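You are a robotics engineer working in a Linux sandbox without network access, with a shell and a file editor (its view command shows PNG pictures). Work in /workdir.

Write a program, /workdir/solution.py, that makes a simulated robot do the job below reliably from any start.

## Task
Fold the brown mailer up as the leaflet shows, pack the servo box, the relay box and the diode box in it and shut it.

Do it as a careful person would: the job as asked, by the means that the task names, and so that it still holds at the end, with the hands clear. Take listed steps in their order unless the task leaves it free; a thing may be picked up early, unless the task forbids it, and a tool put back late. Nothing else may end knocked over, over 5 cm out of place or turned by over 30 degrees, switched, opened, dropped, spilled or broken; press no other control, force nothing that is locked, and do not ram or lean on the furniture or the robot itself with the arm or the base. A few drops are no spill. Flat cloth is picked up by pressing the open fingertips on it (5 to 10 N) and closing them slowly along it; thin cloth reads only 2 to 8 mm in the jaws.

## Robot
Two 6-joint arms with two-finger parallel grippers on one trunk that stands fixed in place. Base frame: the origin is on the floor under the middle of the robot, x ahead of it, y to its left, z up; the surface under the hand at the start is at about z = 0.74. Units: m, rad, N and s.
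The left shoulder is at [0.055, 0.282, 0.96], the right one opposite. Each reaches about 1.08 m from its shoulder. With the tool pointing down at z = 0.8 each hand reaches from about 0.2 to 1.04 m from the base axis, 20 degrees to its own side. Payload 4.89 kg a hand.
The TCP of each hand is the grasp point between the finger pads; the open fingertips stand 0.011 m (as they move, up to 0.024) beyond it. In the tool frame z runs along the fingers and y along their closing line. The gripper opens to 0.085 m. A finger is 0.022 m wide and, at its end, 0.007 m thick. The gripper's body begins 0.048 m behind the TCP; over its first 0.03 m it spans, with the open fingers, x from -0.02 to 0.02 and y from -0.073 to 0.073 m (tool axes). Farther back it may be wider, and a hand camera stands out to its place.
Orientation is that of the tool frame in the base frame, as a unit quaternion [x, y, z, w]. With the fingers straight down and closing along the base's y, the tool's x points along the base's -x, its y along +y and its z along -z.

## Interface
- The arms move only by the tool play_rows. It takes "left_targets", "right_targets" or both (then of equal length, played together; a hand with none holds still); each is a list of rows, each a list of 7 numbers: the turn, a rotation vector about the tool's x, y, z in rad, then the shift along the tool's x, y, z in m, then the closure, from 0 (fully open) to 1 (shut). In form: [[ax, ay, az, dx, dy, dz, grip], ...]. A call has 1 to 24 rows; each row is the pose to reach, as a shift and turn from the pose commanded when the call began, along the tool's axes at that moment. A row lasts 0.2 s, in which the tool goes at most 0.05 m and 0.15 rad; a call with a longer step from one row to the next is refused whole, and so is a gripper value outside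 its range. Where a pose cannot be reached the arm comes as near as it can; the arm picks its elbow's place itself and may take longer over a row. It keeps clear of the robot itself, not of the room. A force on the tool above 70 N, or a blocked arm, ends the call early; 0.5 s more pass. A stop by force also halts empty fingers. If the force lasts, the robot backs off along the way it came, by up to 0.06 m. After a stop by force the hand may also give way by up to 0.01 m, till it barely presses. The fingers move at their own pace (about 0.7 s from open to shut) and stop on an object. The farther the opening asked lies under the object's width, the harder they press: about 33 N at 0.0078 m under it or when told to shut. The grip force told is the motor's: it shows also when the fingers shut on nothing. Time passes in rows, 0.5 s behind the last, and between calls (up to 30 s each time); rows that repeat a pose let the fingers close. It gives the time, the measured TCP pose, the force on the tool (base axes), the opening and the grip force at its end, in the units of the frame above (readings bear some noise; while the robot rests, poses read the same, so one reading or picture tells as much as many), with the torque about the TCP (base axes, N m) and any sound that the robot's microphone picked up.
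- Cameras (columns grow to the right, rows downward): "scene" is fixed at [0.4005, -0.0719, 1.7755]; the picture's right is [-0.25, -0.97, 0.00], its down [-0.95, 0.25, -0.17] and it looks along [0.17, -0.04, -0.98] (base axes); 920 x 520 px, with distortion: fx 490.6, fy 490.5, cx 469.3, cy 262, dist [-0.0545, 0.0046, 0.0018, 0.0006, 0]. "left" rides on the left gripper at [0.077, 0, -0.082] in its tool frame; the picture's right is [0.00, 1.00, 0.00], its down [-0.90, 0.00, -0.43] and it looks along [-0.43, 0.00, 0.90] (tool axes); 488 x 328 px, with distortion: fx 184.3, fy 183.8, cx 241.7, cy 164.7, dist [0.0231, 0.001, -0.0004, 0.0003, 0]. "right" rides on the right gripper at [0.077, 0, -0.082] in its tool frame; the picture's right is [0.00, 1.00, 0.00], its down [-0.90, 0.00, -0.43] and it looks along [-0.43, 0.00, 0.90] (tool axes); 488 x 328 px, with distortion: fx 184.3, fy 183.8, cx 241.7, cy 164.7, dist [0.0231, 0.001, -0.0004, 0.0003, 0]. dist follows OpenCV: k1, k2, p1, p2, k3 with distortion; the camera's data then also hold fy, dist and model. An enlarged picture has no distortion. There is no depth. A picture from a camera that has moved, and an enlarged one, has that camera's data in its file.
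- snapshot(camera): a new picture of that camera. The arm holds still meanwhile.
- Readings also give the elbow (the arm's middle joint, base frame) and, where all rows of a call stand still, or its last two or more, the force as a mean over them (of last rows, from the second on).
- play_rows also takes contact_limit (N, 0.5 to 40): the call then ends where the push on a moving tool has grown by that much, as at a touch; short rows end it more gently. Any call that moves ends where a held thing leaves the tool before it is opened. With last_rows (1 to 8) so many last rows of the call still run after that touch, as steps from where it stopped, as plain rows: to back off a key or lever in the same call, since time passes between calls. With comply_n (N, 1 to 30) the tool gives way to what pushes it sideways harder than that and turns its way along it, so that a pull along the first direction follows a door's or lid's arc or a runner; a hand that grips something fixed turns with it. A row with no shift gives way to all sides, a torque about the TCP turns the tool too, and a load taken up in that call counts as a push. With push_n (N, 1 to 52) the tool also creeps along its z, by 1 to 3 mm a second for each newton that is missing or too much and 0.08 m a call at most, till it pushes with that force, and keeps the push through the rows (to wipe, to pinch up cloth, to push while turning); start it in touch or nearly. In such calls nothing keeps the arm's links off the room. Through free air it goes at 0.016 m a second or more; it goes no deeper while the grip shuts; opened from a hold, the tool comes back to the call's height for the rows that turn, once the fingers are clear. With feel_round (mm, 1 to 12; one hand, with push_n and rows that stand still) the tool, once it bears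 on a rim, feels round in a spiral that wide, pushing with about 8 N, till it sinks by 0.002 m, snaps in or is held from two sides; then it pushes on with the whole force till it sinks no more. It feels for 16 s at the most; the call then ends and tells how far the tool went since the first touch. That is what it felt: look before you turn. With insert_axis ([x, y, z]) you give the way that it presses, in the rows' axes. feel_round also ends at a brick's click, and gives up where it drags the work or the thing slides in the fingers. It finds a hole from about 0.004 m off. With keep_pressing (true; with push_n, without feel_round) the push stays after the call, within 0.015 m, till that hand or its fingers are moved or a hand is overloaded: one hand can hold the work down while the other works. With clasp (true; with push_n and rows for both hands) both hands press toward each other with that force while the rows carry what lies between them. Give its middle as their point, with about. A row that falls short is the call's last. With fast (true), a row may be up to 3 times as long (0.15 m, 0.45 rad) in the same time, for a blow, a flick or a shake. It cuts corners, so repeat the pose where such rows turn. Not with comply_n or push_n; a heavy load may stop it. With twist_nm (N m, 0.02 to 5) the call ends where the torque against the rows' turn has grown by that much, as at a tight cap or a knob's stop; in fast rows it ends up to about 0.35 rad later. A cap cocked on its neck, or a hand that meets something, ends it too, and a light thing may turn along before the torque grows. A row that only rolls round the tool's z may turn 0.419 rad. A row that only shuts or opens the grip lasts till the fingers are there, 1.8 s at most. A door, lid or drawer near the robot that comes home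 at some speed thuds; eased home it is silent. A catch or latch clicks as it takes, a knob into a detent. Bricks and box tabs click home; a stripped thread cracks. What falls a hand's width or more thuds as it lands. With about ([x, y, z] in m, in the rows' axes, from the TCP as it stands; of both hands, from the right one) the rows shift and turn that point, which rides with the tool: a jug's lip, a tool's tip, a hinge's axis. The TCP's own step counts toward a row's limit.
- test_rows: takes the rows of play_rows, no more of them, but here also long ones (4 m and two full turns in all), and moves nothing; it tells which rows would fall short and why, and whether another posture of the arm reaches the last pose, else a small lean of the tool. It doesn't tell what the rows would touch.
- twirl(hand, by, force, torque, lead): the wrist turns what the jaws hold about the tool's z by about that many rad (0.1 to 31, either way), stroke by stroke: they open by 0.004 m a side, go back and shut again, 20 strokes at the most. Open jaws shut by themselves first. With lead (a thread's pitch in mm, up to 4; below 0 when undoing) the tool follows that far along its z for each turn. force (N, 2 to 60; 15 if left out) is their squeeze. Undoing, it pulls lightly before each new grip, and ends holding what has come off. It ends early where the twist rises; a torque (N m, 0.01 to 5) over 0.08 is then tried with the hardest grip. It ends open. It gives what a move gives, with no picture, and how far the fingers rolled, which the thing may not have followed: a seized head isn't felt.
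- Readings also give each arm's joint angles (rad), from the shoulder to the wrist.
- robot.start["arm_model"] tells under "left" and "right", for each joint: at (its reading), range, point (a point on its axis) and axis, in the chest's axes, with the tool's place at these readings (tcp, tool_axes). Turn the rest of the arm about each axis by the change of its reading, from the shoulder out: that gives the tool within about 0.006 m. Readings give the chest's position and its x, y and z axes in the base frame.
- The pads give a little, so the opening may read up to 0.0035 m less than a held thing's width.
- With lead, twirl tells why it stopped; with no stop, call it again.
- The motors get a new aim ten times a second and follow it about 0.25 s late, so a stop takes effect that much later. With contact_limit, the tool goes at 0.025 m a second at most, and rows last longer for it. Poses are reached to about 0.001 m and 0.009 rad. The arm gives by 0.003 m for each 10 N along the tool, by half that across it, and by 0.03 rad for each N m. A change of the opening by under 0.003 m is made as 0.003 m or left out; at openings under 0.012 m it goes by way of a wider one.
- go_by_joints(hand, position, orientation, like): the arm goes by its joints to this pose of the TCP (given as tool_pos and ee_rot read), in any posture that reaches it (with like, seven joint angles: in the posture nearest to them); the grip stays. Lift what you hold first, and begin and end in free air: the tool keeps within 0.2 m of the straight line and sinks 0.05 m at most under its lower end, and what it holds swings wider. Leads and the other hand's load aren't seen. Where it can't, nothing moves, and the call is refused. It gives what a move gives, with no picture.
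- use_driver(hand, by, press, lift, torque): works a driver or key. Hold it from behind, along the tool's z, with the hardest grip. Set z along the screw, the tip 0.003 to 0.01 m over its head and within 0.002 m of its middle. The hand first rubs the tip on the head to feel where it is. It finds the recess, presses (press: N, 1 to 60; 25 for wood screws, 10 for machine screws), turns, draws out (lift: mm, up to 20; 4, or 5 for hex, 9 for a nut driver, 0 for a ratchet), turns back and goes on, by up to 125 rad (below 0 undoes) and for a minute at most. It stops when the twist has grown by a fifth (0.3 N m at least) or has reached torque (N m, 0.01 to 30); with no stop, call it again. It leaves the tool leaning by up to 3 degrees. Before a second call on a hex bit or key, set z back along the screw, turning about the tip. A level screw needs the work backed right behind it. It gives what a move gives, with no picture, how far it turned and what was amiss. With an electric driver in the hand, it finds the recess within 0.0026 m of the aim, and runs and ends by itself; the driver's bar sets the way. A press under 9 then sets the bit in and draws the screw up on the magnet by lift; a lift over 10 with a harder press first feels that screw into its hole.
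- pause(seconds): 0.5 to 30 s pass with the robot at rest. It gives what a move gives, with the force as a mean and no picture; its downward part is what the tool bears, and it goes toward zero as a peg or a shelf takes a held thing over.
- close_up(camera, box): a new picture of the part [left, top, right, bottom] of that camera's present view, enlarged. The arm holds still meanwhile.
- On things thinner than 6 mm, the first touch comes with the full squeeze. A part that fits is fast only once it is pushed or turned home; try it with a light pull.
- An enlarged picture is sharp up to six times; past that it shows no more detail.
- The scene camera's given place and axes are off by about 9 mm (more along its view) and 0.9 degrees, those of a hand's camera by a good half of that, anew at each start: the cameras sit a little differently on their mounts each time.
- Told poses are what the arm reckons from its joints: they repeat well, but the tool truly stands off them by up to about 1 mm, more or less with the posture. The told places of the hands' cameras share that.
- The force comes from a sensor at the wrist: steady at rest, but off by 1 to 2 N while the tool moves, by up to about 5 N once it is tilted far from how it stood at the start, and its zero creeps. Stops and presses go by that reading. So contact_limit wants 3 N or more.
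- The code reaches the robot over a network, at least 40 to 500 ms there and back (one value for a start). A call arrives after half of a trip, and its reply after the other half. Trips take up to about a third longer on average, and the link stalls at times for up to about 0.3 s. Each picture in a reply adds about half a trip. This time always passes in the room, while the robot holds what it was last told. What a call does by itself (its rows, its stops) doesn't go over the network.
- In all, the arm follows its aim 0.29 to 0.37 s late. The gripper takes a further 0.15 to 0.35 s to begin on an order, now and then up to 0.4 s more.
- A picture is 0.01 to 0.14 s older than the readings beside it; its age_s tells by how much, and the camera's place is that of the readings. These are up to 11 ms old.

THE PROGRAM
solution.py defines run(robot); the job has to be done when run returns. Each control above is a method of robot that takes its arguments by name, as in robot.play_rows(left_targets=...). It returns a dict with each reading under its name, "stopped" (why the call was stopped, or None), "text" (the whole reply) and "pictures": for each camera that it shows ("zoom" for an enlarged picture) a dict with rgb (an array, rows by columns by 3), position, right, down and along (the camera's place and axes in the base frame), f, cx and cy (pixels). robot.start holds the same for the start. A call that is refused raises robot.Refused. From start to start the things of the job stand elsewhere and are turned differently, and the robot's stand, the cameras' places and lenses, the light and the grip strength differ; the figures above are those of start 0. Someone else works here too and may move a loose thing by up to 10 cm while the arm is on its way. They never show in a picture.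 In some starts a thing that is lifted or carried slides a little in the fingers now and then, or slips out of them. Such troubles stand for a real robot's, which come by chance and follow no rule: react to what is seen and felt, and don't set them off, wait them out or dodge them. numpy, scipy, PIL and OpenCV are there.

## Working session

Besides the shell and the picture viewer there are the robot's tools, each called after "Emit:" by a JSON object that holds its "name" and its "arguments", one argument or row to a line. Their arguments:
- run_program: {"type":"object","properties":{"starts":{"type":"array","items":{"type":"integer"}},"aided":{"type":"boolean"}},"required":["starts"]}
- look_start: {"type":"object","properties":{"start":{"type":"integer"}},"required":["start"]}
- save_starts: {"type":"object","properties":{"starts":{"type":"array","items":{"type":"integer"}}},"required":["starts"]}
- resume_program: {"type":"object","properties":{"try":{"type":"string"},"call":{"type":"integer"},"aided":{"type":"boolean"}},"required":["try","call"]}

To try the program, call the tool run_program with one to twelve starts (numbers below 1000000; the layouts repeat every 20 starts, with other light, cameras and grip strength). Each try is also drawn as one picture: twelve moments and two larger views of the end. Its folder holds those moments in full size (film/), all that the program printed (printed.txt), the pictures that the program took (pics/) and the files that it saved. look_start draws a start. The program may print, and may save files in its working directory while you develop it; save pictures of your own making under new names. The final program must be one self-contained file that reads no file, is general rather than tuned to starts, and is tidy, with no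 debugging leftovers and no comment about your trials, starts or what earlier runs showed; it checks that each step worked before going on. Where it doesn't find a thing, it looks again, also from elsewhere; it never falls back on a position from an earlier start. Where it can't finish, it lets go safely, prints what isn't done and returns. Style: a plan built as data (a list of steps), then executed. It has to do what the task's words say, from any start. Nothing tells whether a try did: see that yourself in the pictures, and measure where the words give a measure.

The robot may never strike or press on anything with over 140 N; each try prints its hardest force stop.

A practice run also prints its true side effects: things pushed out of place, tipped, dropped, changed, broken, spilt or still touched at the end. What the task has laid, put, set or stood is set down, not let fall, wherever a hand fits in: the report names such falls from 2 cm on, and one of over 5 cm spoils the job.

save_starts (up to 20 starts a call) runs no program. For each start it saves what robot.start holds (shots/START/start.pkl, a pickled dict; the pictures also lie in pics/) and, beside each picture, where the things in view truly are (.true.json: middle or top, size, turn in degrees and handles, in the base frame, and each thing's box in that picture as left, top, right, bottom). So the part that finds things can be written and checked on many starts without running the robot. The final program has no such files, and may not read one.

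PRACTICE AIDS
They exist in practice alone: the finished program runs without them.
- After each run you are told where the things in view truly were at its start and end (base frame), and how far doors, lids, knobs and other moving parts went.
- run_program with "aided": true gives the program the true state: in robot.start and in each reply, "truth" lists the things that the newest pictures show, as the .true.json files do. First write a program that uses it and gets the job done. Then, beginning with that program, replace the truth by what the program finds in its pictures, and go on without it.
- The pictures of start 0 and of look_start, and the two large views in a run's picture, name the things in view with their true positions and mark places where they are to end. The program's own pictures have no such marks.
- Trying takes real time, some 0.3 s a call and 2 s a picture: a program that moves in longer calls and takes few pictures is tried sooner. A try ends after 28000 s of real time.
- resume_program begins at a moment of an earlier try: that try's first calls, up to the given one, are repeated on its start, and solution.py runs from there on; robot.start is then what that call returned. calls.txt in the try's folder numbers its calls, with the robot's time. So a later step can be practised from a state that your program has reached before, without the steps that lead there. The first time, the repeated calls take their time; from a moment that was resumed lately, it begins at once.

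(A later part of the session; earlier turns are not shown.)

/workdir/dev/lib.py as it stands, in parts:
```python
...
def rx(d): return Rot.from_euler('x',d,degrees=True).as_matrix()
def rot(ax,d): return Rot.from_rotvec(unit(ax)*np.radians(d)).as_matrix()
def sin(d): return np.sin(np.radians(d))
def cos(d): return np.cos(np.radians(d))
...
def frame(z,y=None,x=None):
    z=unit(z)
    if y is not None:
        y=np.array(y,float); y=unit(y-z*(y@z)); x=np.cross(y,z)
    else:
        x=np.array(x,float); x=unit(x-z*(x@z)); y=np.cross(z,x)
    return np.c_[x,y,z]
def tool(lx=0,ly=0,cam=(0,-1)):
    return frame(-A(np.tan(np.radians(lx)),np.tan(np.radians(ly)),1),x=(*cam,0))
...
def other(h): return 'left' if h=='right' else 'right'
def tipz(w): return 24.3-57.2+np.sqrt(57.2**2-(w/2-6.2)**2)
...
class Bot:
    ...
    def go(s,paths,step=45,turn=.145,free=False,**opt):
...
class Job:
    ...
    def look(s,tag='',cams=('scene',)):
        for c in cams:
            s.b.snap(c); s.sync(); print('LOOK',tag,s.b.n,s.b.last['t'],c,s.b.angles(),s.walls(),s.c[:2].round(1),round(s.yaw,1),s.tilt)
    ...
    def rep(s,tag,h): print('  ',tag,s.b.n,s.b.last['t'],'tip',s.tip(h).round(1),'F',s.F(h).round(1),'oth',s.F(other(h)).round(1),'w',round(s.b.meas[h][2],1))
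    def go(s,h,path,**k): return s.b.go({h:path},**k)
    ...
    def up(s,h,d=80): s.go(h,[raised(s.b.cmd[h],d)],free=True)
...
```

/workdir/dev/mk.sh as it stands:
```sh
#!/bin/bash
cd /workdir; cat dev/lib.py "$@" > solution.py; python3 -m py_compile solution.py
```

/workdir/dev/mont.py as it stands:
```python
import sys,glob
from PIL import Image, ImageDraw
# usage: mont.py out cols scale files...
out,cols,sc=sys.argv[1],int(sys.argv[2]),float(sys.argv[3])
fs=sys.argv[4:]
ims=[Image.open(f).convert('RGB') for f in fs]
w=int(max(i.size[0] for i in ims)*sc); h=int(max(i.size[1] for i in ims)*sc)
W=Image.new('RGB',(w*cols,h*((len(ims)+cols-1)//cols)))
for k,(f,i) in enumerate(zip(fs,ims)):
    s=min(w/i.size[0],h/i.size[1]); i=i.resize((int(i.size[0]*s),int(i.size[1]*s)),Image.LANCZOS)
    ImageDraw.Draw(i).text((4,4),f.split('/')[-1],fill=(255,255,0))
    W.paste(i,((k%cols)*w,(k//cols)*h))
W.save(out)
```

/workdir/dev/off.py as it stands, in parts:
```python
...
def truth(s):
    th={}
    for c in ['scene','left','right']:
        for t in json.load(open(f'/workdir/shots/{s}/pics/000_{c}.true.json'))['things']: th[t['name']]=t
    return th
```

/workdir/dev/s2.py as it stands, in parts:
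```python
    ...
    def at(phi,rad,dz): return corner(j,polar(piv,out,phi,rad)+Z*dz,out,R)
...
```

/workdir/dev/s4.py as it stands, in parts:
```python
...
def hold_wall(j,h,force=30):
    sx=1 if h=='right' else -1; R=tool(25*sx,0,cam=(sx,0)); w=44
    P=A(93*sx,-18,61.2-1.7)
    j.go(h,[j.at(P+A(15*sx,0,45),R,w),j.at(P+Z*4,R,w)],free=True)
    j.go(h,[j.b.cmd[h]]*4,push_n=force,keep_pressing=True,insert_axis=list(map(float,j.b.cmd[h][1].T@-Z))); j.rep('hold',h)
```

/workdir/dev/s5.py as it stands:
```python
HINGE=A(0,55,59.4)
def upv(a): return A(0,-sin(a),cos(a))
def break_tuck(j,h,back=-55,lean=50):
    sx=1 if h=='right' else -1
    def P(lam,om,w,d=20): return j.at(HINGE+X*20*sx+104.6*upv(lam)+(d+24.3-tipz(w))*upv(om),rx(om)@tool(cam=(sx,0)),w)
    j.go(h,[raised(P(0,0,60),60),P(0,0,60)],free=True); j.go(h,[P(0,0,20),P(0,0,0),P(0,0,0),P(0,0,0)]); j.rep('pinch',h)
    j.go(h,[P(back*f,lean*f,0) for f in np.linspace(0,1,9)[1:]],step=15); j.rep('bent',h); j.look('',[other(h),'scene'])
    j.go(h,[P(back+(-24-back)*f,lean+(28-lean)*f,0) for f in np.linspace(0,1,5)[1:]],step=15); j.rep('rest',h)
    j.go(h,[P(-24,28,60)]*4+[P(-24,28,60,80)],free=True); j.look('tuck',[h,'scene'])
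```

Emit:
{"name": "resume_program", "arguments": {
  "try": "029_start16",
  "call": 199,
  "aided": true
}}

```text
start 16: the program ran to its end; ended at 371 s after 42 calls; force stops 0; side effects: mailer left side is still touched; mailer left roll is still touched; picture: runs/031_start16/film.png
truly, at the start (base frame, m): brown mailer middle [0.403, -0.027, 0.741], turned -130.0 degrees; servo box middle [0.584, 0.199, 0.75], turned -93.0 degrees; brown mailer inside top [0.406, -0.029, 0.743], turned -130.0 degrees; relay box middle [0.402, -0.273, 0.75], turned 152.0 degrees; diode box middle [0.574, -0.308, 0.75], turned 114.0 degrees; brown mailer left inner wall middle [0.519, 0.114, 0.741], turned to 0.0 degrees (shut 90.0, open 0.0); brown mailer left wall top middle [0.498, 0.089, 0.741], turned to 0.0 degrees (shut 90.0, open 0.0); brown mailer left outer wall middle [0.478, 0.064, 0.741], turned to -0.0 degrees (shut 90.0, open 0.0); brown mailer left back ear middle [0.535, 0.005, 0.741], turned to 0.0 degrees (shut 90.0, open 0.0); brown mailer left front ear middle [0.409, 0.109, 0.741], turned to -0.0 degrees (shut 90.0, open 0.0); brown mailer right lid wing middle [0.468, -0.207, 0.741], turned to 0.0 degrees (shut 90.0, open 0.0); brown mailer left lid wing middle [0.593, -0.056, 0.741], turned to 0.0 degrees (shut 90.0, open 0.0); brown mailer tuck flap middle [0.59, -0.181, 0.741], turned to -0.0 degrees (shut 90.0, open 0.0); brown mailer back wall middle [0.467, -0.079, 0.741], turned to -0.0 degrees (shut 90.0, open 0.0); brown mailer lid middle [0.53, -0.131, 0.741], turned to -0.0 degrees (shut 90.0, open 0.0); mailer leaflet middle [0.839, -0.036, 0.873], turned -69.0 degrees
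truly, at the end (base frame, m): brown mailer middle [0.453, 0.001, 0.741], turned -85.0 degrees; servo box middle [0.428, -0.579, 0.75], turned -90.0 degrees; brown mailer inside top [0.457, 0.002, 0.743], turned -85.0 degrees; relay box middle [0.429, -0.38, 0.75], turned 90.0 degrees; diode box middle [0.43, -0.48, 0.75], turned 90.0 degrees; brown mailer left wall top middle [0.446, 0.086, 0.8], turned to 79.8 degrees (shut 90.0, open 0.0); brown mailer left outer wall middle [0.446, 0.089, 0.771], turned to 90.4 degrees (shut 90.0, open 0.0); brown mailer left front ear middle [0.415, 0.083, 0.769], turned to 90.0 degrees (shut 90.0, open 0.0); brown mailer left inner wall middle [0.446, 0.082, 0.772], turned to 99.3 degrees (shut 90.0, open 0.0); brown mailer tuck flap middle [0.538, 0.009, 0.918], turned to 51.8 degrees (shut 90.0, open 0.0); brown mailer left lid wing middle [0.52, 0.106, 0.848], turned to 0.5 degrees (shut 90.0, open 0.0); brown mailer front wall middle [0.399, -0.003, 0.77], turned to 89.4 degrees (shut 90.0, open 0.0); brown mailer back wall middle [0.508, 0.006, 0.771], turned to 89.0 degrees (shut 90.0, open 0.0); brown mailer lid middle [0.529, 0.008, 0.848], turned to -22.6 degrees (shut 90.0, open 0.0); brown mailer right lid wing middle [0.538, -0.09, 0.848], turned to 0.4 degrees (shut 90.0, open 0.0); brown mailer right wall top middle [0.461, -0.083, 0.8], turned to 80.1 degrees (shut 90.0, open 0.0)
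truly, parts that move: brown mailer left inner wall turns from 90 (shut) to 0 (open) degrees: 0 at the start, -0.3 to 102.3 on the way, 99.3 at the end; brown mailer left wall top turns from 90 (shut) to 0 (open) degrees: 0 at the start, -1.1 to 98.2 on the way, 79.8 at the end; brown mailer left outer wall turns from 90 (shut) to 0 (open) degrees: -0 at the start, -0 to 90.4 on the way, 90.4 at the end; brown mailer left back ear turns from 90 (shut) to 0 (open) degrees: 0 at the start, 0 to 90 on the way, 90 at the end; brown mailer left front ear turns from 90 (shut) to 0 (open) degrees: -0 at the start, -0 to 90 on the way, 90 at the end; brown mailer right lid wing turns from 90 (shut) to 0 (open) degrees: 0 at the start, 0 to 0.5 on the way, 0.4 at the end; brown mailer left lid wing turns from 90 (shut) to 0 (open) degrees: 0 at the start, 0 to 0.5 on the way, 0.5 at the end; brown mailer tuck flap turns from 90 (shut) to 0 (open) degrees: -0 at the start, -0 to 103.3 on the way, 51.8 at the end
  -6.5  28.1] F [1.9 1.7 3. ] oth [ 2.2 -0.3 28.3] w 45.2
LOOK  14 337.1 left BW=89 FW=89 LBE=89 LFE=89 LIW=39 LOW=88 LWT=98 RIW=99 ROW=90 RWT=80 bw~90 fw~87 [452.    1.2] -85.4 0
   roll 15 339.6 tip [-84.3  -6.   24.7] F [ 7.3 -0.6  6.7] oth [ 1.7 -0.8 28.8] w 20.4
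LOOK  16 339.6 left BW=89 FW=89 LBE=89 LFE=89 LIW=93 LOW=89 LWT=77 RIW=99 ROW=90 RWT=80 bw~90 fw~87 [452.    1.2] -85.4 0
   note 17 ['stopped in row 2 (left hand): the held thing left the tool; the commanded pose is now the measured one']
   STOP 17 stopped in row 2 (left hand): the held thing left the tool; the commanded pose is now the measured one
   roll 18 343.0 tip [-87.2  -6.2  22. ] F [0.9 1.3 0.1] oth [ 2.2 -1.  29.2] w 15.2
LOOK  19 343.0 left BW=89 FW=89 LBE=90 LFE=90 LIW=102 LOW=90 LWT=77 RIW=99 ROW=90 RWT=80 bw~90 fw~89 [452.    1.2] -85.4 0
   note 20 ['heard: click, click']
   roll 20 345.0 tip [-86.1  -5.5  22.1] F [-8.6  1.1  4.5] oth [ 4.  -0.4 28.7] w 14.0
LOOK  21 345.0 left BW=89 FW=89 LBE=90 LFE=90 LIW=101 LOW=90 LWT=80 RIW=99 ROW=90 RWT=80 bw~88 fw~89 [452.    1.2] -85.4 0
   roll 22 346.4 tip [-86.2  -5.3  19. ] F [-8.8  0.7 13. ] oth [ 3.4 -0.2 28.3] w 14.4
LOOK  23 346.4 left BW=89 FW=89 LBE=90 LFE=90 LIW=101 LOW=90 LWT=80 RIW=99 ROW=90 RWT=80 bw~88 fw~89 [452.    1.2] -85.4 0
LOOK open 25 348.1 left BW=89 FW=89 LBE=90 LFE=90 LIW=100 LOW=90 LWT=80 RIW=99 ROW=90 RWT=80 bw~88 fw~89 [452.    1.2] -85.4 0
LOOK done 27 349.3 left LBE=90 LFE=90 LIW=100 LOW=90 LWT=80 RFE=90 RIW=99 ROW=90 RWT=80 bw~88 fw~88 [452.   1.] -85.5 0
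   hold 30 355.7 tip [-92.3 -17.   58. ] F [ 1.  -0.8 27.6] oth [ 2.3  0.9 28.6] w 46.0
LOOK  31 355.7 left LBE=90 LFE=90 LIW=100 LOW=90 LWT=80 RFE=90 RIW=99 ROW=90 RWT=80 bw~88 fw~90 [452.   1.] -85.5 0
   drift 32 right [ -2.1   0.8 -11.5]
   pinch 35 363.5 tip [ 19.9  55.2 183.8] F [0.5 0.3 0.3] oth [ 0.6 -1.6 30.9] w 2.8
   bent 36 366.6 tip [ 21.4 126.4 134.7] F [3.  3.2 5.9] oth [-3.3 -1.9 29. ] w 3.2
LOOK  37 366.6 left BW=87 FW=89 LBE=90 LFE=90 LIW=99 LOW=90 LWT=80 LID=-50 TF=103 bw~87 fw~91 [452.9   1.3] -85.0 0
LOOK  38 366.6 scene BW=87 FW=89 LBE=90 LFE=90 LIW=99 LOW=90 LWT=80 LID=-50 RWT=80 TF=103 bw~87 fw~91 [452.9   1.3] -85.0 0
   rest 39 368.3 tip [ 21.   88.4 172.7] F [ 3.3  0.7 -0.2] oth [-3.6 -2.4 29.7] w 3.2
LOOK tuck 41 371.1 right BW=89 FW=89 LFE=90 LIW=99 LOW=90 LWT=80 LID=-23 RWT=80 TF=52 fw~90 [452.9   1.3] -85.0 0
LOOK tuck 42 371.1 scene BW=89 FW=89 LFE=90 LIW=99 LOW=90 LWT=80 LID=-23 RWT=80 TF=52 fw~90 [452.9   1.3] -85.0 0
```

```bash
cd /workdir; head -22 runs/031_start16/printed.txt; ls runs/031_start16/pics | tail -12; tail -3 runs/031_start16/calls.txt; python3 dev/mont.py v/m.png 2 1 $(ls runs/031_start16/pics/*.png | tail -4)
```

```text
   edge 4 314.9 tip [-219.7   -6.2    0.1] F [-3.7  0.7  0.3] oth [ 1.4 -0.7 28.6] w 0.0
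   lift 5 318.3 tip [-195.8   -6.2   70.1] F [-1.6 -0.5  0.8] oth [ 2.5 -0.5 28.3] w 0.0
LOOK set 7 320.6 left BW=89 FW=89 LBE=85 LFE=86 LOW=5 RIW=99 ROW=90 RWT=80 bw~88 fw~89 [451.4   1.2] -85.1 0
   lift2 9 327.7 tip [-149.5   -6.3  105.2] F [-0.8  0.5  0.7] oth [ 3.5 -0.5 28.1] w 0.0
LOOK  10 327.7 left FW=89 LBE=86 LFE=86 LIW=8 LOW=56 LWT=9 RIW=99 ROW=90 RWT=80 bw~89 fw~88 [451.7   1.1] -85.2 0
   over 11 332.9 tip [-49.4  -5.9  66.6] F [0.3 1.8 3. ] oth [ 2.4 -0.6 28. ] w 0.0
LOOK  12 332.9 left LBE=90 LFE=90 LIW=10 LOW=90 LWT=75 RFE=90 RIW=99 ROW=90 RWT=80 bw~90 fw~88 [452.   1.] -85.5 0
   roll 13 337.1 tip [-74.   -6.5  28.1] F [1.9 1.7 3. ] oth [ 2.2 -0.3 28.3] w 45.2
LOOK  14 337.1 left BW=89 FW=89 LBE=89 LFE=89 LIW=39 LOW=88 LWT=98 RIW=99 ROW=90 RWT=80 bw~90 fw~87 [452.    1.2] -85.4 0
   roll 15 339.6 tip [-84.3  -6.   24.7] F [ 7.3 -0.6  6.7] oth [ 1.7 -0.8 28.8] w 20.4
LOOK  16 339.6 left BW=89 FW=89 LBE=89 LFE=89 LIW=93 LOW=89 LWT=77 RIW=99 ROW=90 RWT=80 bw~90 fw~87 [452.    1.2] -85.4 0
   note 17 ['stopped in row 2 (left hand): the held thing left the tool; the commanded pose is now the measured one']
   STOP 17 stopped in row 2 (left hand): the held thing left the tool; the commanded pose is now the measured one
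   roll 18 343.0 tip [-87.2  -6.2  22. ] F [0.9 1.3 0.1] oth [ 2.2 -1.  29.2] w 15.2
LOOK  19 343.0 left BW=89 FW=89 LBE=90 LFE=90 LIW=102 LOW=90 LWT=77 RIW=99 ROW=90 RWT=80 bw~90 fw~89 [452.    1.2] -85.4 0
   note 20 ['heard: click, click']
   roll 20 345.0 tip [-86.1  -5.5  22.1] F [-8.6  1.1  4.5] oth [ 4.  -0.4 28.7] w 14.0
LOOK  21 345.0 left BW=89 FW=89 LBE=90 LFE=90 LIW=101 LOW=90 LWT=80 RIW=99 ROW=90 RWT=80 bw~88 fw~89 [452.    1.2] -85.4 0
   roll 22 346.4 tip [-86.2  -5.3  19. ] F [-8.8  0.7 13. ] oth [ 3.4 -0.2 28.3] w 14.4
LOOK  23 346.4 left BW=89 FW=89 LBE=90 LFE=90 LIW=101 LOW=90 LWT=80 RIW=99 ROW=90 RWT=80 bw~88 fw~89 [452.    1.2] -85.4 0
LOOK open 25 348.1 left BW=89 FW=89 LBE=90 LFE=90 LIW=100 LOW=90 LWT=80 RIW=99 ROW=90 RWT=80 bw~88 fw~89 [452.    1.2] -85.4 0
LOOK done 27 349.3 left LBE=90 LFE=90 LIW=100 LOW=90 LWT=80 RFE=90 RIW=99 ROW=90 RWT=80 bw~88 fw~88 [452.   1.] -85.5 0
274_left.json
274_left.png
278_left.json
278_left.png
285_left.json
285_left.png
286_scene.json
286_scene.png
289_right.json
289_right.png
290_scene.json
290_scene.png
239 371.1 s play_rows
240 371.1 s snapshot
241 371.2 s snapshot
```

View /workdir/v/m.png

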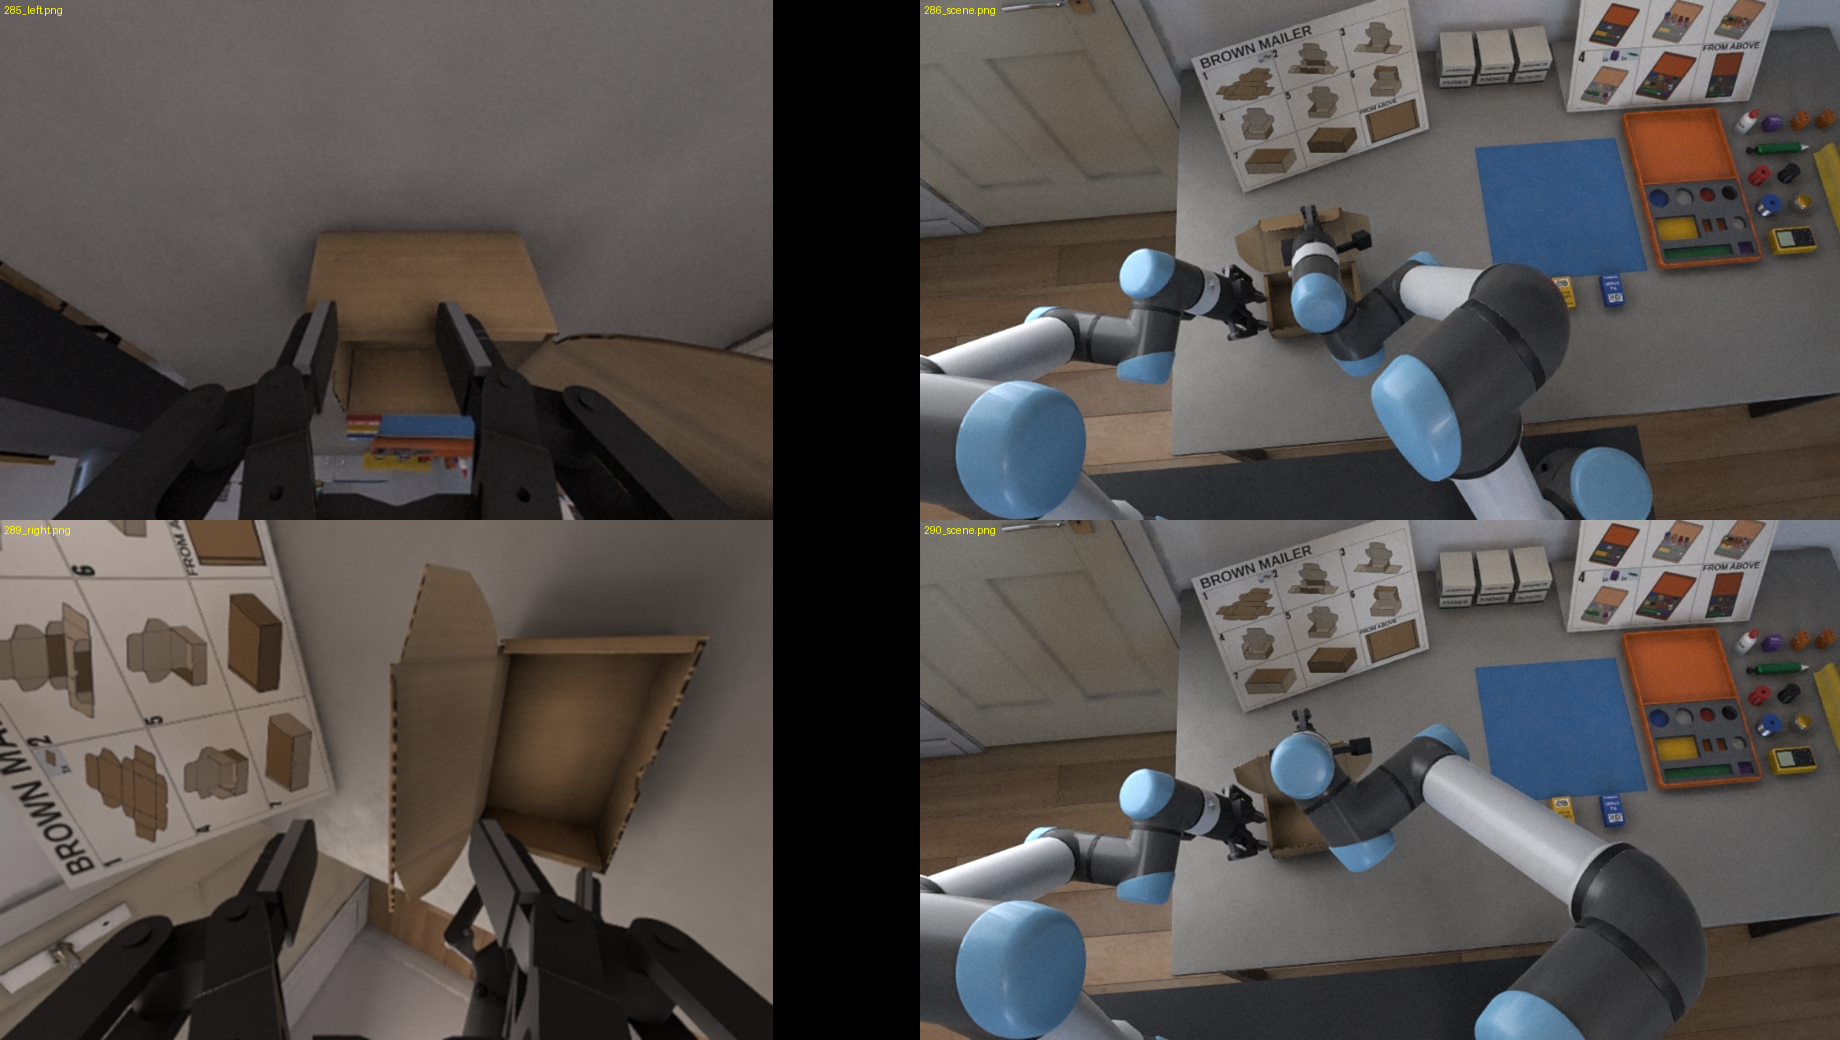

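```bash
cd /workdir; cat >> dev/s5.py <<'EOF'
def wing(j,h,lam=-24,L=45):
    sx=1 if h=='right' else -1; ex=X*sx; eu=upv(lam); en=upv(lam+90)
    R=frame(-(cos(L)*eu+sin(L)*ex),x=cos(L)*ex-sin(L)*eu)
    def P(s,nf,w,back=0): return j.at(HINGE+ex*(77+s)+eu*75+en*(nf-w/2)+R[:,0]*11-R[:,2]*back,R,w)
    j.go(h,[P(33,-40,20,110),P(33,-40,20)],free=True)
    j.go(h,[P(33,-16,20),P(28.6,9.5,35),P(16.5,21.6,42),P(1.4,27,42)],step=5); j.rep(90,h); j.look('',[other(h)])
    j.go(h,[P(-15,27,35),P(-23,18,22),P(-25,10,14),P(-25,10,14)],step=4); j.rep(160,h); j.look('',[h])
    j.go(h,[P(-25,1.4,0)]*4); j.rep('squeeze',h); j.look('',[h])
    j.go(h,[P(-25,16,30)]*3+[P(-25,35,50),P(-25,60,75),P(-25,60,75),P(-25,60,75),P(-25,60,75,90)],step=12,free=True); j.look('wing',[h,other(h)])
def shut(j,h):
    sx=1 if h=='right' else -1; o=HINGE+X*10*sx
    on_lid=lambda lam,a: o+(104.6-a)*upv(lam)+1.4*upv(lam-90)
    def P(lam,a,om,w,up=0): return j.at(on_lid(lam,a)+upv(om+90)*w/2+Z*up,rx(om)@tool(cam=(sx,0)),w)
    def V(lam,tau,om,b):
        c2=o+104.6*upv(lam)+b*upv(lam+tau)+1.4*upv(lam+tau-90); a=(on_lid(lam,0)-c2)@upv(om)/cos(lam-om)
        return P(lam,a,om,np.linalg.norm(c2-on_lid(lam,a)))
    j.go(h,[P(-34,12,-15,85,90),P(-34,12,-15,85)],free=True)
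    j.go(h,[P(l,12,-15,85) for l in range(-25,16,10)],step=10); j.rep(15,h); j.look('',[other(h)])
    j.go(h,[P(l,12,-15,85) for l in range(25,56,10)],step=10); j.rep(55,h); j.look('',[other(h)])
    j.go(h,[P(55,12,-10,42)]*2,step=5); j.look('',[other(h)])
    j.go(h,[V(55,55,-5,30),V(55,70,0,30),V(55,85,6,30),V(55,100,12,28),V(55,112,15,26)],step=4); j.rep('cage',h); j.look('',[other(h)])
    j.go(h,[V(60,112,17,25),V(65,112,20,25),V(72,106,22,24)],step=4); j.rep('in',h); j.look('',[other(h)])
    j.go(h,[P(72,30,0,60)]*2+[P(80,30,0,65),P(90,30,0,70),P(90,30,0,70,-2)],step=5); j.rep('home',h); j.look('',[other(h)])
    j.up(h,80); j.look('shut',[other(h),h])
EOF
cat > dev/e8.py <<'EOF'
def run(robot):
    j=Job(robot); b=j.b
    j.go('right',[j.at((160,60,290),tool(20,0,cam=(1,0)),20)],free=True)
    wing(j,'right'); j.go('right',[j.at((170,-20,170),tool(25,0,cam=(1,0)),44)]); hold_wall(j,'right')
    j.up('left',70); j.go('left',[j.at((-200,60,230),tool(-30,0,cam=(-1,0)),20)],free=True)
    wing(j,'left'); j.go('left',[j.at((-120,70,260),tool(-10,10,cam=(-1,0)),85)],free=True); shut(j,'left')
    j.up('right',80); j.look('end',['right'])
EOF
dev/mk.sh dev/s1.py dev/s2.py dev/s3.py dev/s4.py dev/s5.py dev/e8.py
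```

```text
(no output)
```

Emit:
{"name": "resume_program", "arguments": {
  "try": "031_start16",
  "call": 241,
  "aided": true
}}

```text
start 16: the program ran to its end; ended at 440 s after 45 calls; force stops 0; side effects: none; picture: runs/032_start16/film.png
truly, at the start (base frame, m): brown mailer middle [0.403, -0.027, 0.741], turned -130.0 degrees; servo box middle [0.584, 0.199, 0.75], turned -93.0 degrees; brown mailer inside top [0.406, -0.029, 0.743], turned -130.0 degrees; relay box middle [0.402, -0.273, 0.75], turned 152.0 degrees; diode box middle [0.574, -0.308, 0.75], turned 114.0 degrees; brown mailer left inner wall middle [0.519, 0.114, 0.741], turned to 0.0 degrees (shut 90.0, open 0.0); brown mailer left wall top middle [0.498, 0.089, 0.741], turned to 0.0 degrees (shut 90.0, open 0.0); brown mailer left outer wall middle [0.478, 0.064, 0.741], turned to -0.0 degrees (shut 90.0, open 0.0); brown mailer left back ear middle [0.535, 0.005, 0.741], turned to 0.0 degrees (shut 90.0, open 0.0); brown mailer left front ear middle [0.409, 0.109, 0.741], turned to -0.0 degrees (shut 90.0, open 0.0); brown mailer right lid wing middle [0.468, -0.207, 0.741], turned to 0.0 degrees (shut 90.0, open 0.0); brown mailer left lid wing middle [0.593, -0.056, 0.741], turned to 0.0 degrees (shut 90.0, open 0.0); brown mailer tuck flap middle [0.59, -0.181, 0.741], turned to -0.0 degrees (shut 90.0, open 0.0); brown mailer back wall middle [0.467, -0.079, 0.741], turned to -0.0 degrees (shut 90.0, open 0.0); brown mailer lid middle [0.53, -0.131, 0.741], turned to -0.0 degrees (shut 90.0, open 0.0); mailer leaflet middle [0.839, -0.036, 0.873], turned -69.0 degrees
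truly, at the end (base frame, m): brown mailer middle [0.252, 0.005, 0.741], turned -73.0 degrees; servo box middle [0.428, -0.579, 0.75], turned -90.0 degrees; brown mailer tuck flap middle [0.208, -0.009, 0.82], turned to 104.1 degrees (shut 90.0, open 0.0); brown mailer lid middle [0.258, 0.006, 0.822], turned to 63.2 degrees (shut 90.0, open 0.0); brown mailer front wall middle [0.2, -0.011, 0.77], turned to 89.3 degrees (shut 90.0, open 0.0); brown mailer left lid wing middle [0.23, 0.1, 0.826], turned to -10.4 degrees (shut 90.0, open 0.0); brown mailer left wall top middle [0.228, 0.086, 0.799], turned to 94.1 degrees (shut 90.0, open 0.0); brown mailer right lid wing middle [0.287, -0.087, 0.826], turned to -10.7 degrees (shut 90.0, open 0.0); brown mailer right wall top middle [0.277, -0.077, 0.799], turned to 93.6 degrees (shut 90.0, open 0.0); brown mailer left inner wall middle [0.229, 0.083, 0.771], turned to 85.1 degrees (shut 90.0, open 0.0); brown mailer back wall middle [0.303, 0.02, 0.771], turned to 91.0 degrees (shut 90.0, open 0.0); brown mailer left outer wall middle [0.227, 0.089, 0.771], turned to 89.5 degrees (shut 90.0, open 0.0); brown mailer right inner wall middle [0.276, -0.073, 0.771], turned to 85.7 degrees (shut 90.0, open 0.0); brown mailer right outer wall middle [0.278, -0.08, 0.771], turned to 89.5 degrees (shut 90.0, open 0.0); mailer leaflet middle [0.861, -0.034, 0.873], turned -73.0 degrees
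truly, parts that move: brown mailer left inner wall turns from 90 (shut) to 0 (open) degrees: 0 at the start, -0.3 to 102.3 on the way, 85.1 at the end; brown mailer left wall top turns from 90 (shut) to 0 (open) degrees: 0 at the start, -1.1 to 98.2 on the way, 94.1 at the end; brown mailer left outer wall turns from 90 (shut) to 0 (open) degrees: -0 at the start, -0 to 90.4 on the way, 89.5 at the end; brown mailer left back ear turns from 90 (shut) to 0 (open) degrees: 0 at the start, 0 to 90 on the way, 89.5 at the end; brown mailer left front ear turns from 90 (shut) to 0 (open) degrees: -0 at the start, -0 to 90 on the way, 89.5 at the end; brown mailer right lid wing turns from 90 (shut) to 0 (open) degrees: 0 at the start, -26.9 to 4.2 on the way, -10.7 at the end; brown mailer left lid wing turns from 90 (shut) to 0 (open) degrees: 0 at the start, -26.3 to 4 on the way, -10.4 at the end; brown mailer tuck flap turns from 90 (shut) to 0 (open) degrees: -0 at the start, -0 to 132.2 on the way, 104.1 at the end
BW=91 FW=90 LFE=90 LIW=99 LOW=90 LWT=80 ROW=90 RWT=80 TF=52 fw~90 [446.  -4.] -90.8 0
   squeeze 22 407.7 tip [-59.3  80.7 121.3] F [ 1.2  0.7 -2.1] oth [ 3. -2. 31.] w 0.0
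LOOK  23 407.7 left BW=91 FW=90 LFE=90 LIW=99 LOW=90 LWT=80 ROW=90 RWT=80 TF=52 fw~90 [446.  -4.] -90.8 0
   note 24 ['stopped in row 13 (right hand): the held thing left the tool; the commanded pose is now the measured one']
   STOP 24 stopped in row 13 (right hand): the held thing left the tool; the commanded pose is now the measured one
   SHORT 24 left [-11.4 -27.5 -25.5] [0.028, 0.36, 0.0, 1.902, 1.861, 0.782, -1.546]
LOOK wing 25 411.9 left BW=91 FW=90 LFE=90 LIW=99 LOW=90 LWT=80 ROW=90 RWT=80 TF=52 fw~89 [441.2   8. ] -84.5 0
LOOK wing 26 411.9 right BW=91 FW=90 LFE=90 LIW=99 LOW=90 LWT=80 ROW=90 RWT=80 TF=52 fw~89 [441.2   8. ] -84.5 0
   drift 28 left [-0.64 -1.05  3.39]
   15 29 419.3 tip [-11.9  -8.9 156.7] F [-0.4  0.5  0.5] oth [0.2 1.3 0. ] w 85.2
LOOK  30 419.3 right BW=91 FW=90 LBE=90 LIW=99 LOW=90 LWT=80 LID=15 ROW=90 RWT=80 TF=58 bw~90 [388.6   7. ] -81.3 0
   55 31 422.7 tip [-11.2 -60.7 120.8] F [-0.3  0.8  2.3] oth [ 0.6  1.2 -0.3] w 85.2
LOOK  32 422.7 right BW=91 FW=90 LIW=98 LLW=-3 LOW=90 LWT=81 LID=36 RLW=-4 ROW=90 RWT=81 TF=74  [329.6   4.8] -73.8 0
LOOK  34 426.1 right BW=91 FW=90 LIW=98 LLW=-3 LOW=90 LWT=81 LID=34 RLW=-3 ROW=90 RWT=81 TF=126  [289.   -0.8] -73.6 0
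   cage 35 430.6 tip [-10.6 -20.6  95.3] F [1.5 1.9 4.5] oth [0.8 1.3 0.1] w 35.6
LOOK  36 430.6 right BW=91 FW=90 LFE=90 LIW=95 LLW=-8 LOW=90 LWT=84 LID=47 RLW=-8 ROW=90 RWT=84 TF=132 fw~90 [276.4   0.6] -73.2 0
   in 37 433.7 tip [-10.3 -28.5  72.5] F [ 4.4 -0.8  7.3] oth [0.9 1.5 0. ] w 40.0
LOOK  38 433.7 right BW=91 FW=90 LIW=88 LLW=-16 LOW=90 LWT=91 LID=69 RLW=-17 ROW=90 RWT=91 TF=118  [270.6   3.6] -73.2 0
   home 39 437.2 tip [-10.9 -53.3  57.1] F [0.9 2.7 6.3] oth [0.6 1.1 0.1] w 73.6
LOOK  40 437.2 right BW=91 FW=89 LIW=85 LLW=-26 LOW=89 LWT=94 LID=89 RLW=-27 ROW=89 RWT=94 TF=91  [253.4   4.6] -73.2 0
   drift 41 left [-0.14  0.89 -6.52]
LOOK shut 42 438.5 right BW=91 FW=89 LIW=85 LLW=-10 LOW=90 LWT=94 LID=63 RLW=-11 ROW=90 RWT=94 TF=104  [252.4   4.6] -73.2 0
LOOK shut 43 438.5 left BW=91 FW=89 LIW=85 LLW=-10 LOW=90 LWT=94 LID=63 RLW=-11 ROW=90 RWT=94 TF=104  [252.4   4.6] -73.2 0
   SHORT 44 right [ -1.4   1.1 -25.5] [0.204, 0.119, 0.0, 2.327, 2.546, 1.147, -1.333]
LOOK end 45 439.8 right BW=91 FW=89 LIW=85 LLW=-10 LOW=90 LWT=94 LID=63 RLW=-11 ROW=90 RWT=94 TF=104  [252.4   4.6] -73.2 0
```

```bash
cd /workdir; head -28 runs/032_start16/printed.txt; ls runs/032_start16/pics/*.png | head -8; python3 dev/mont.py v/m.png 3 1 $(ls runs/032_start16/pics/*.png | head -6)
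```

```text
   90 3 379.6 tip [ 86.3  78.  123.8] F [0.8 4.1 0.4] oth [-2.5 -2.5 29.3] w 41.6
LOOK  4 379.6 left BW=91 FW=89 LBE=90 LFE=90 LIW=99 LOW=90 LWT=80 LID=2 RLW=4 RWT=80 TF=52 bw~92 fw~89 [453.    1.3] -85.3 0
   160 5 382.2 tip [ 59.3  80.1 122.6] F [0.2 2.  0.6] oth [-2.5 -2.1 28.8] w 13.6
LOOK  6 382.2 right BW=91 FW=90 LIW=99 LOW=90 LWT=80 LID=-7 RIW=99 ROW=90 RWT=80 TF=52  [453.   1.] -85.5 0
   squeeze 7 383.9 tip [ 59.5  81.4 121.4] F [0.3 2.1 0.8] oth [-2.3 -1.9 28.7] w 0.0
LOOK  8 383.9 right BW=91 FW=90 LIW=99 LOW=90 LWT=80 LID=-7 RIW=99 ROW=90 RWT=80 TF=52  [453.    0.8] -85.4 0
LOOK wing 10 387.9 right BW=91 FW=90 LIW=99 LOW=90 LWT=80 RFE=90 RIW=99 RWT=80 TF=52 fw~88 [446.   -4.2] -90.6 0
LOOK wing 11 387.9 left BW=91 FW=90 LIW=99 LOW=90 LWT=80 RBE=90 RIW=99 RWT=80 TF=52 bw~92 [446.   -4.2] -90.6 0
   hold 14 393.5 tip [ 92.4 -16.9  57.5] F [ 2.6 -1.9 29.4] oth [-0.3 -4.  28.7] w 46.0
   drift 15 left [ -1.9  -1.7 -12.7]
   90 18 403.2 tip [-86.4  77.  123.3] F [ 0.1  2.3 -2. ] oth [ 3.6 -3.  29.8] w 42.0
LOOK  19 403.2 right BW=91 FW=90 LLW=4 LWT=80 LID=5 RBE=90 RFE=90 RIW=99 RLW=-5 ROW=90 RWT=80 TF=52 bw~90 fw~90 [446.1  -4. ] -90.9 0
   160 20 406.1 tip [-60.   79.6 122. ] F [ 0.9  0.8 -2. ] oth [ 2.3 -2.  29.3] w 14.0
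LOOK  21 406.1 left BW=91 FW=90 LFE=90 LIW=99 LOW=90 LWT=80 ROW=90 RWT=80 TF=52 fw~90 [446.  -4.] -90.8 0
   squeeze 22 407.7 tip [-59.3  80.7 121.3] F [ 1.2  0.7 -2.1] oth [ 3. -2. 31.] w 0.0
LOOK  23 407.7 left BW=91 FW=90 LFE=90 LIW=99 LOW=90 LWT=80 ROW=90 RWT=80 TF=52 fw~90 [446.  -4.] -90.8 0
   note 24 ['stopped in row 13 (right hand): the held thing left the tool; the commanded pose is now the measured one']
   STOP 24 stopped in row 13 (right hand): the held thing left the tool; the commanded pose is now the measured one
   SHORT 24 left [-11.4 -27.5 -25.5] [0.028, 0.36, 0.0, 1.902, 1.861, 0.782, -1.546]
LOOK wing 25 411.9 left BW=91 FW=90 LFE=90 LIW=99 LOW=90 LWT=80 ROW=90 RWT=80 TF=52 fw~89 [441.2   8. ] -84.5 0
LOOK wing 26 411.9 right BW=91 FW=90 LFE=90 LIW=99 LOW=90 LWT=80 ROW=90 RWT=80 TF=52 fw~89 [441.2   8. ] -84.5 0
   drift 28 left [-0.64 -1.05  3.39]
   15 29 419.3 tip [-11.9  -8.9 156.7] F [-0.4  0.5  0.5] oth [0.2 1.3 0. ] w 85.2
LOOK  30 419.3 right BW=91 FW=90 LBE=90 LIW=99 LOW=90 LWT=80 LID=15 ROW=90 RWT=80 TF=58 bw~90 [388.6   7. ] -81.3 0
   55 31 422.7 tip [-11.2 -60.7 120.8] F [-0.3  0.8  2.3] oth [ 0.6  1.2 -0.3] w 85.2
LOOK  32 422.7 right BW=91 FW=90 LIW=98 LLW=-3 LOW=90 LWT=81 LID=36 RLW=-4 ROW=90 RWT=81 TF=74  [329.6   4.8] -73.8 0
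LOOK  34 426.1 right BW=91 FW=90 LIW=98 LLW=-3 LOW=90 LWT=81 LID=34 RLW=-3 ROW=90 RWT=81 TF=126  [289.   -0.8] -73.6 0
   cage 35 430.6 tip [-10.6 -20.6  95.3] F [1.5 1.9 4.5] oth [0.8 1.3 0.1] w 35.6
runs/032_start16/pics/291_scene.png
runs/032_start16/pics/295_left.png
runs/032_start16/pics/297_right.png
runs/032_start16/pics/299_right.png
runs/032_start16/pics/301_right.png
runs/032_start16/pics/302_left.png
runs/032_start16/pics/311_right.png
runs/032_start16/pics/313_left.png
```

View /workdir/v/m.png

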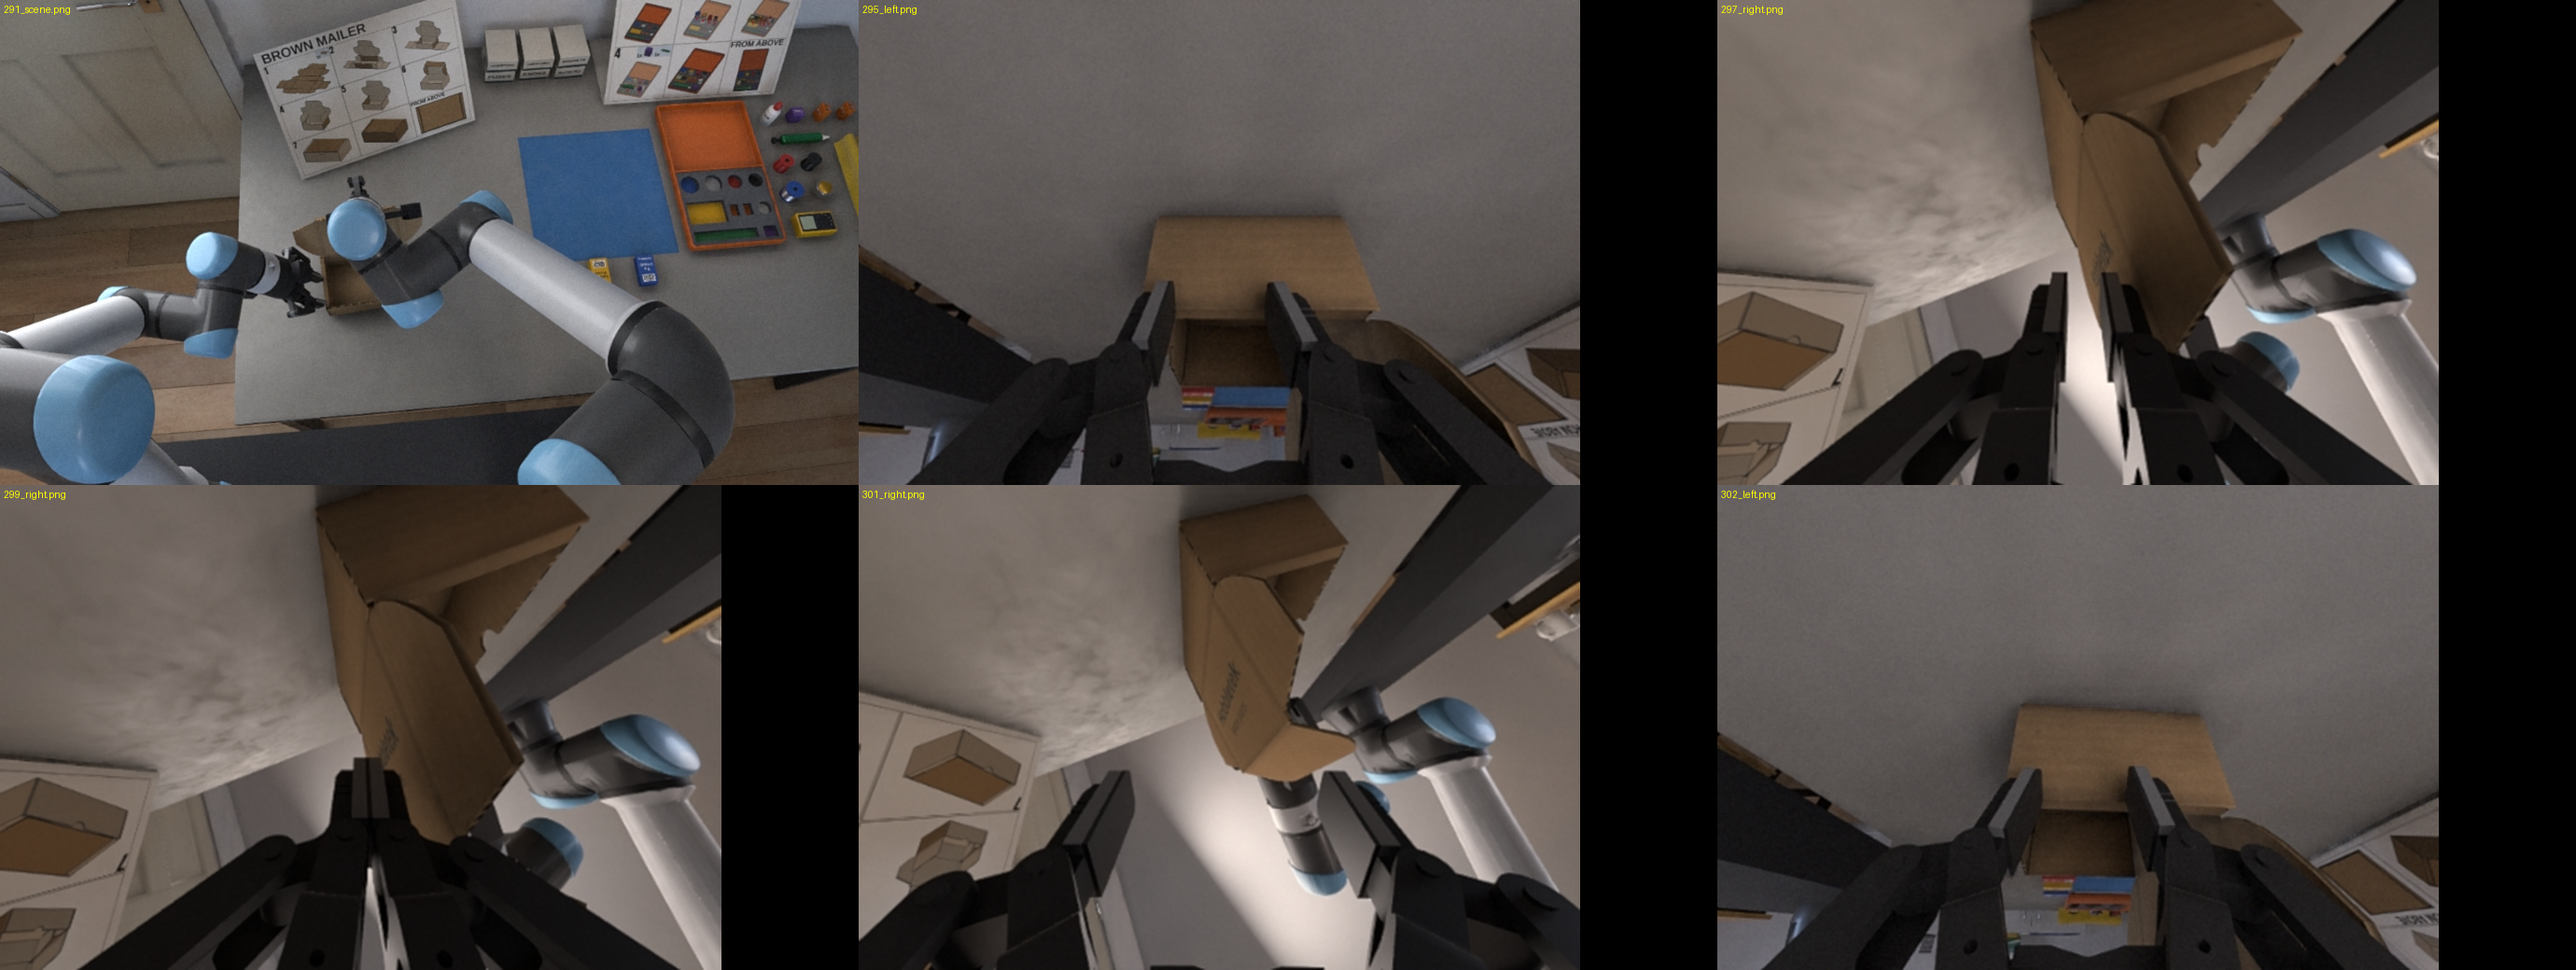

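```bash
cd /workdir; python3 - <<'EOF'
s=open('dev/s5.py').read()
a=s.index("    j.go(h,[P(33,-40,20,110)"); b=s.index("    j.go(h,[P(-15,27,35)")
s=s[:a]+"""    def T(al,w,back=0):
        Q=rot(np.cross(ex,en),al); return j.at(HINGE+ex*77+eu*62+Q@(ex*30-R[:,2]*(back+24.3-tipz(w))),Q@R,w)
    j.go(h,[T(0,50,110),T(0,50)],free=True); j.go(h,[T(0,0)]*4); j.rep('pinch',h)
    j.go(h,[T(a,0) for a in range(10,111,10)]); j.rep('turned',h); j.look('',[h])
    j.go(h,[T(a,0) for a in range(100,59,-10)]); j.go(h,[T(60,25)]*3+[T(60,25,50),P(70,15,40,10),P(45,15,40)],step=20,free=True); j.look('',[h])
    j.go(h,[P(24,21,42),P(12,27,44),P(1.4,30,44)],step=5); j.rep(90,h); j.look('',[h])
"""+s[b:]
open('dev/s5.py','w').write(s)
s=open('dev/e8.py').read()
s=s.replace("    wing(j,'right'); j.go(","    wing(j,'right')\n    if j.b.truth['right lid wing']['now']<75: return\n    j.go(")
open('dev/e8.py','w').write(s)
EOF
dev/mk.sh dev/s1.py dev/s2.py dev/s3.py dev/s4.py dev/s5.py dev/e8.py
```

```text
(no output)
```

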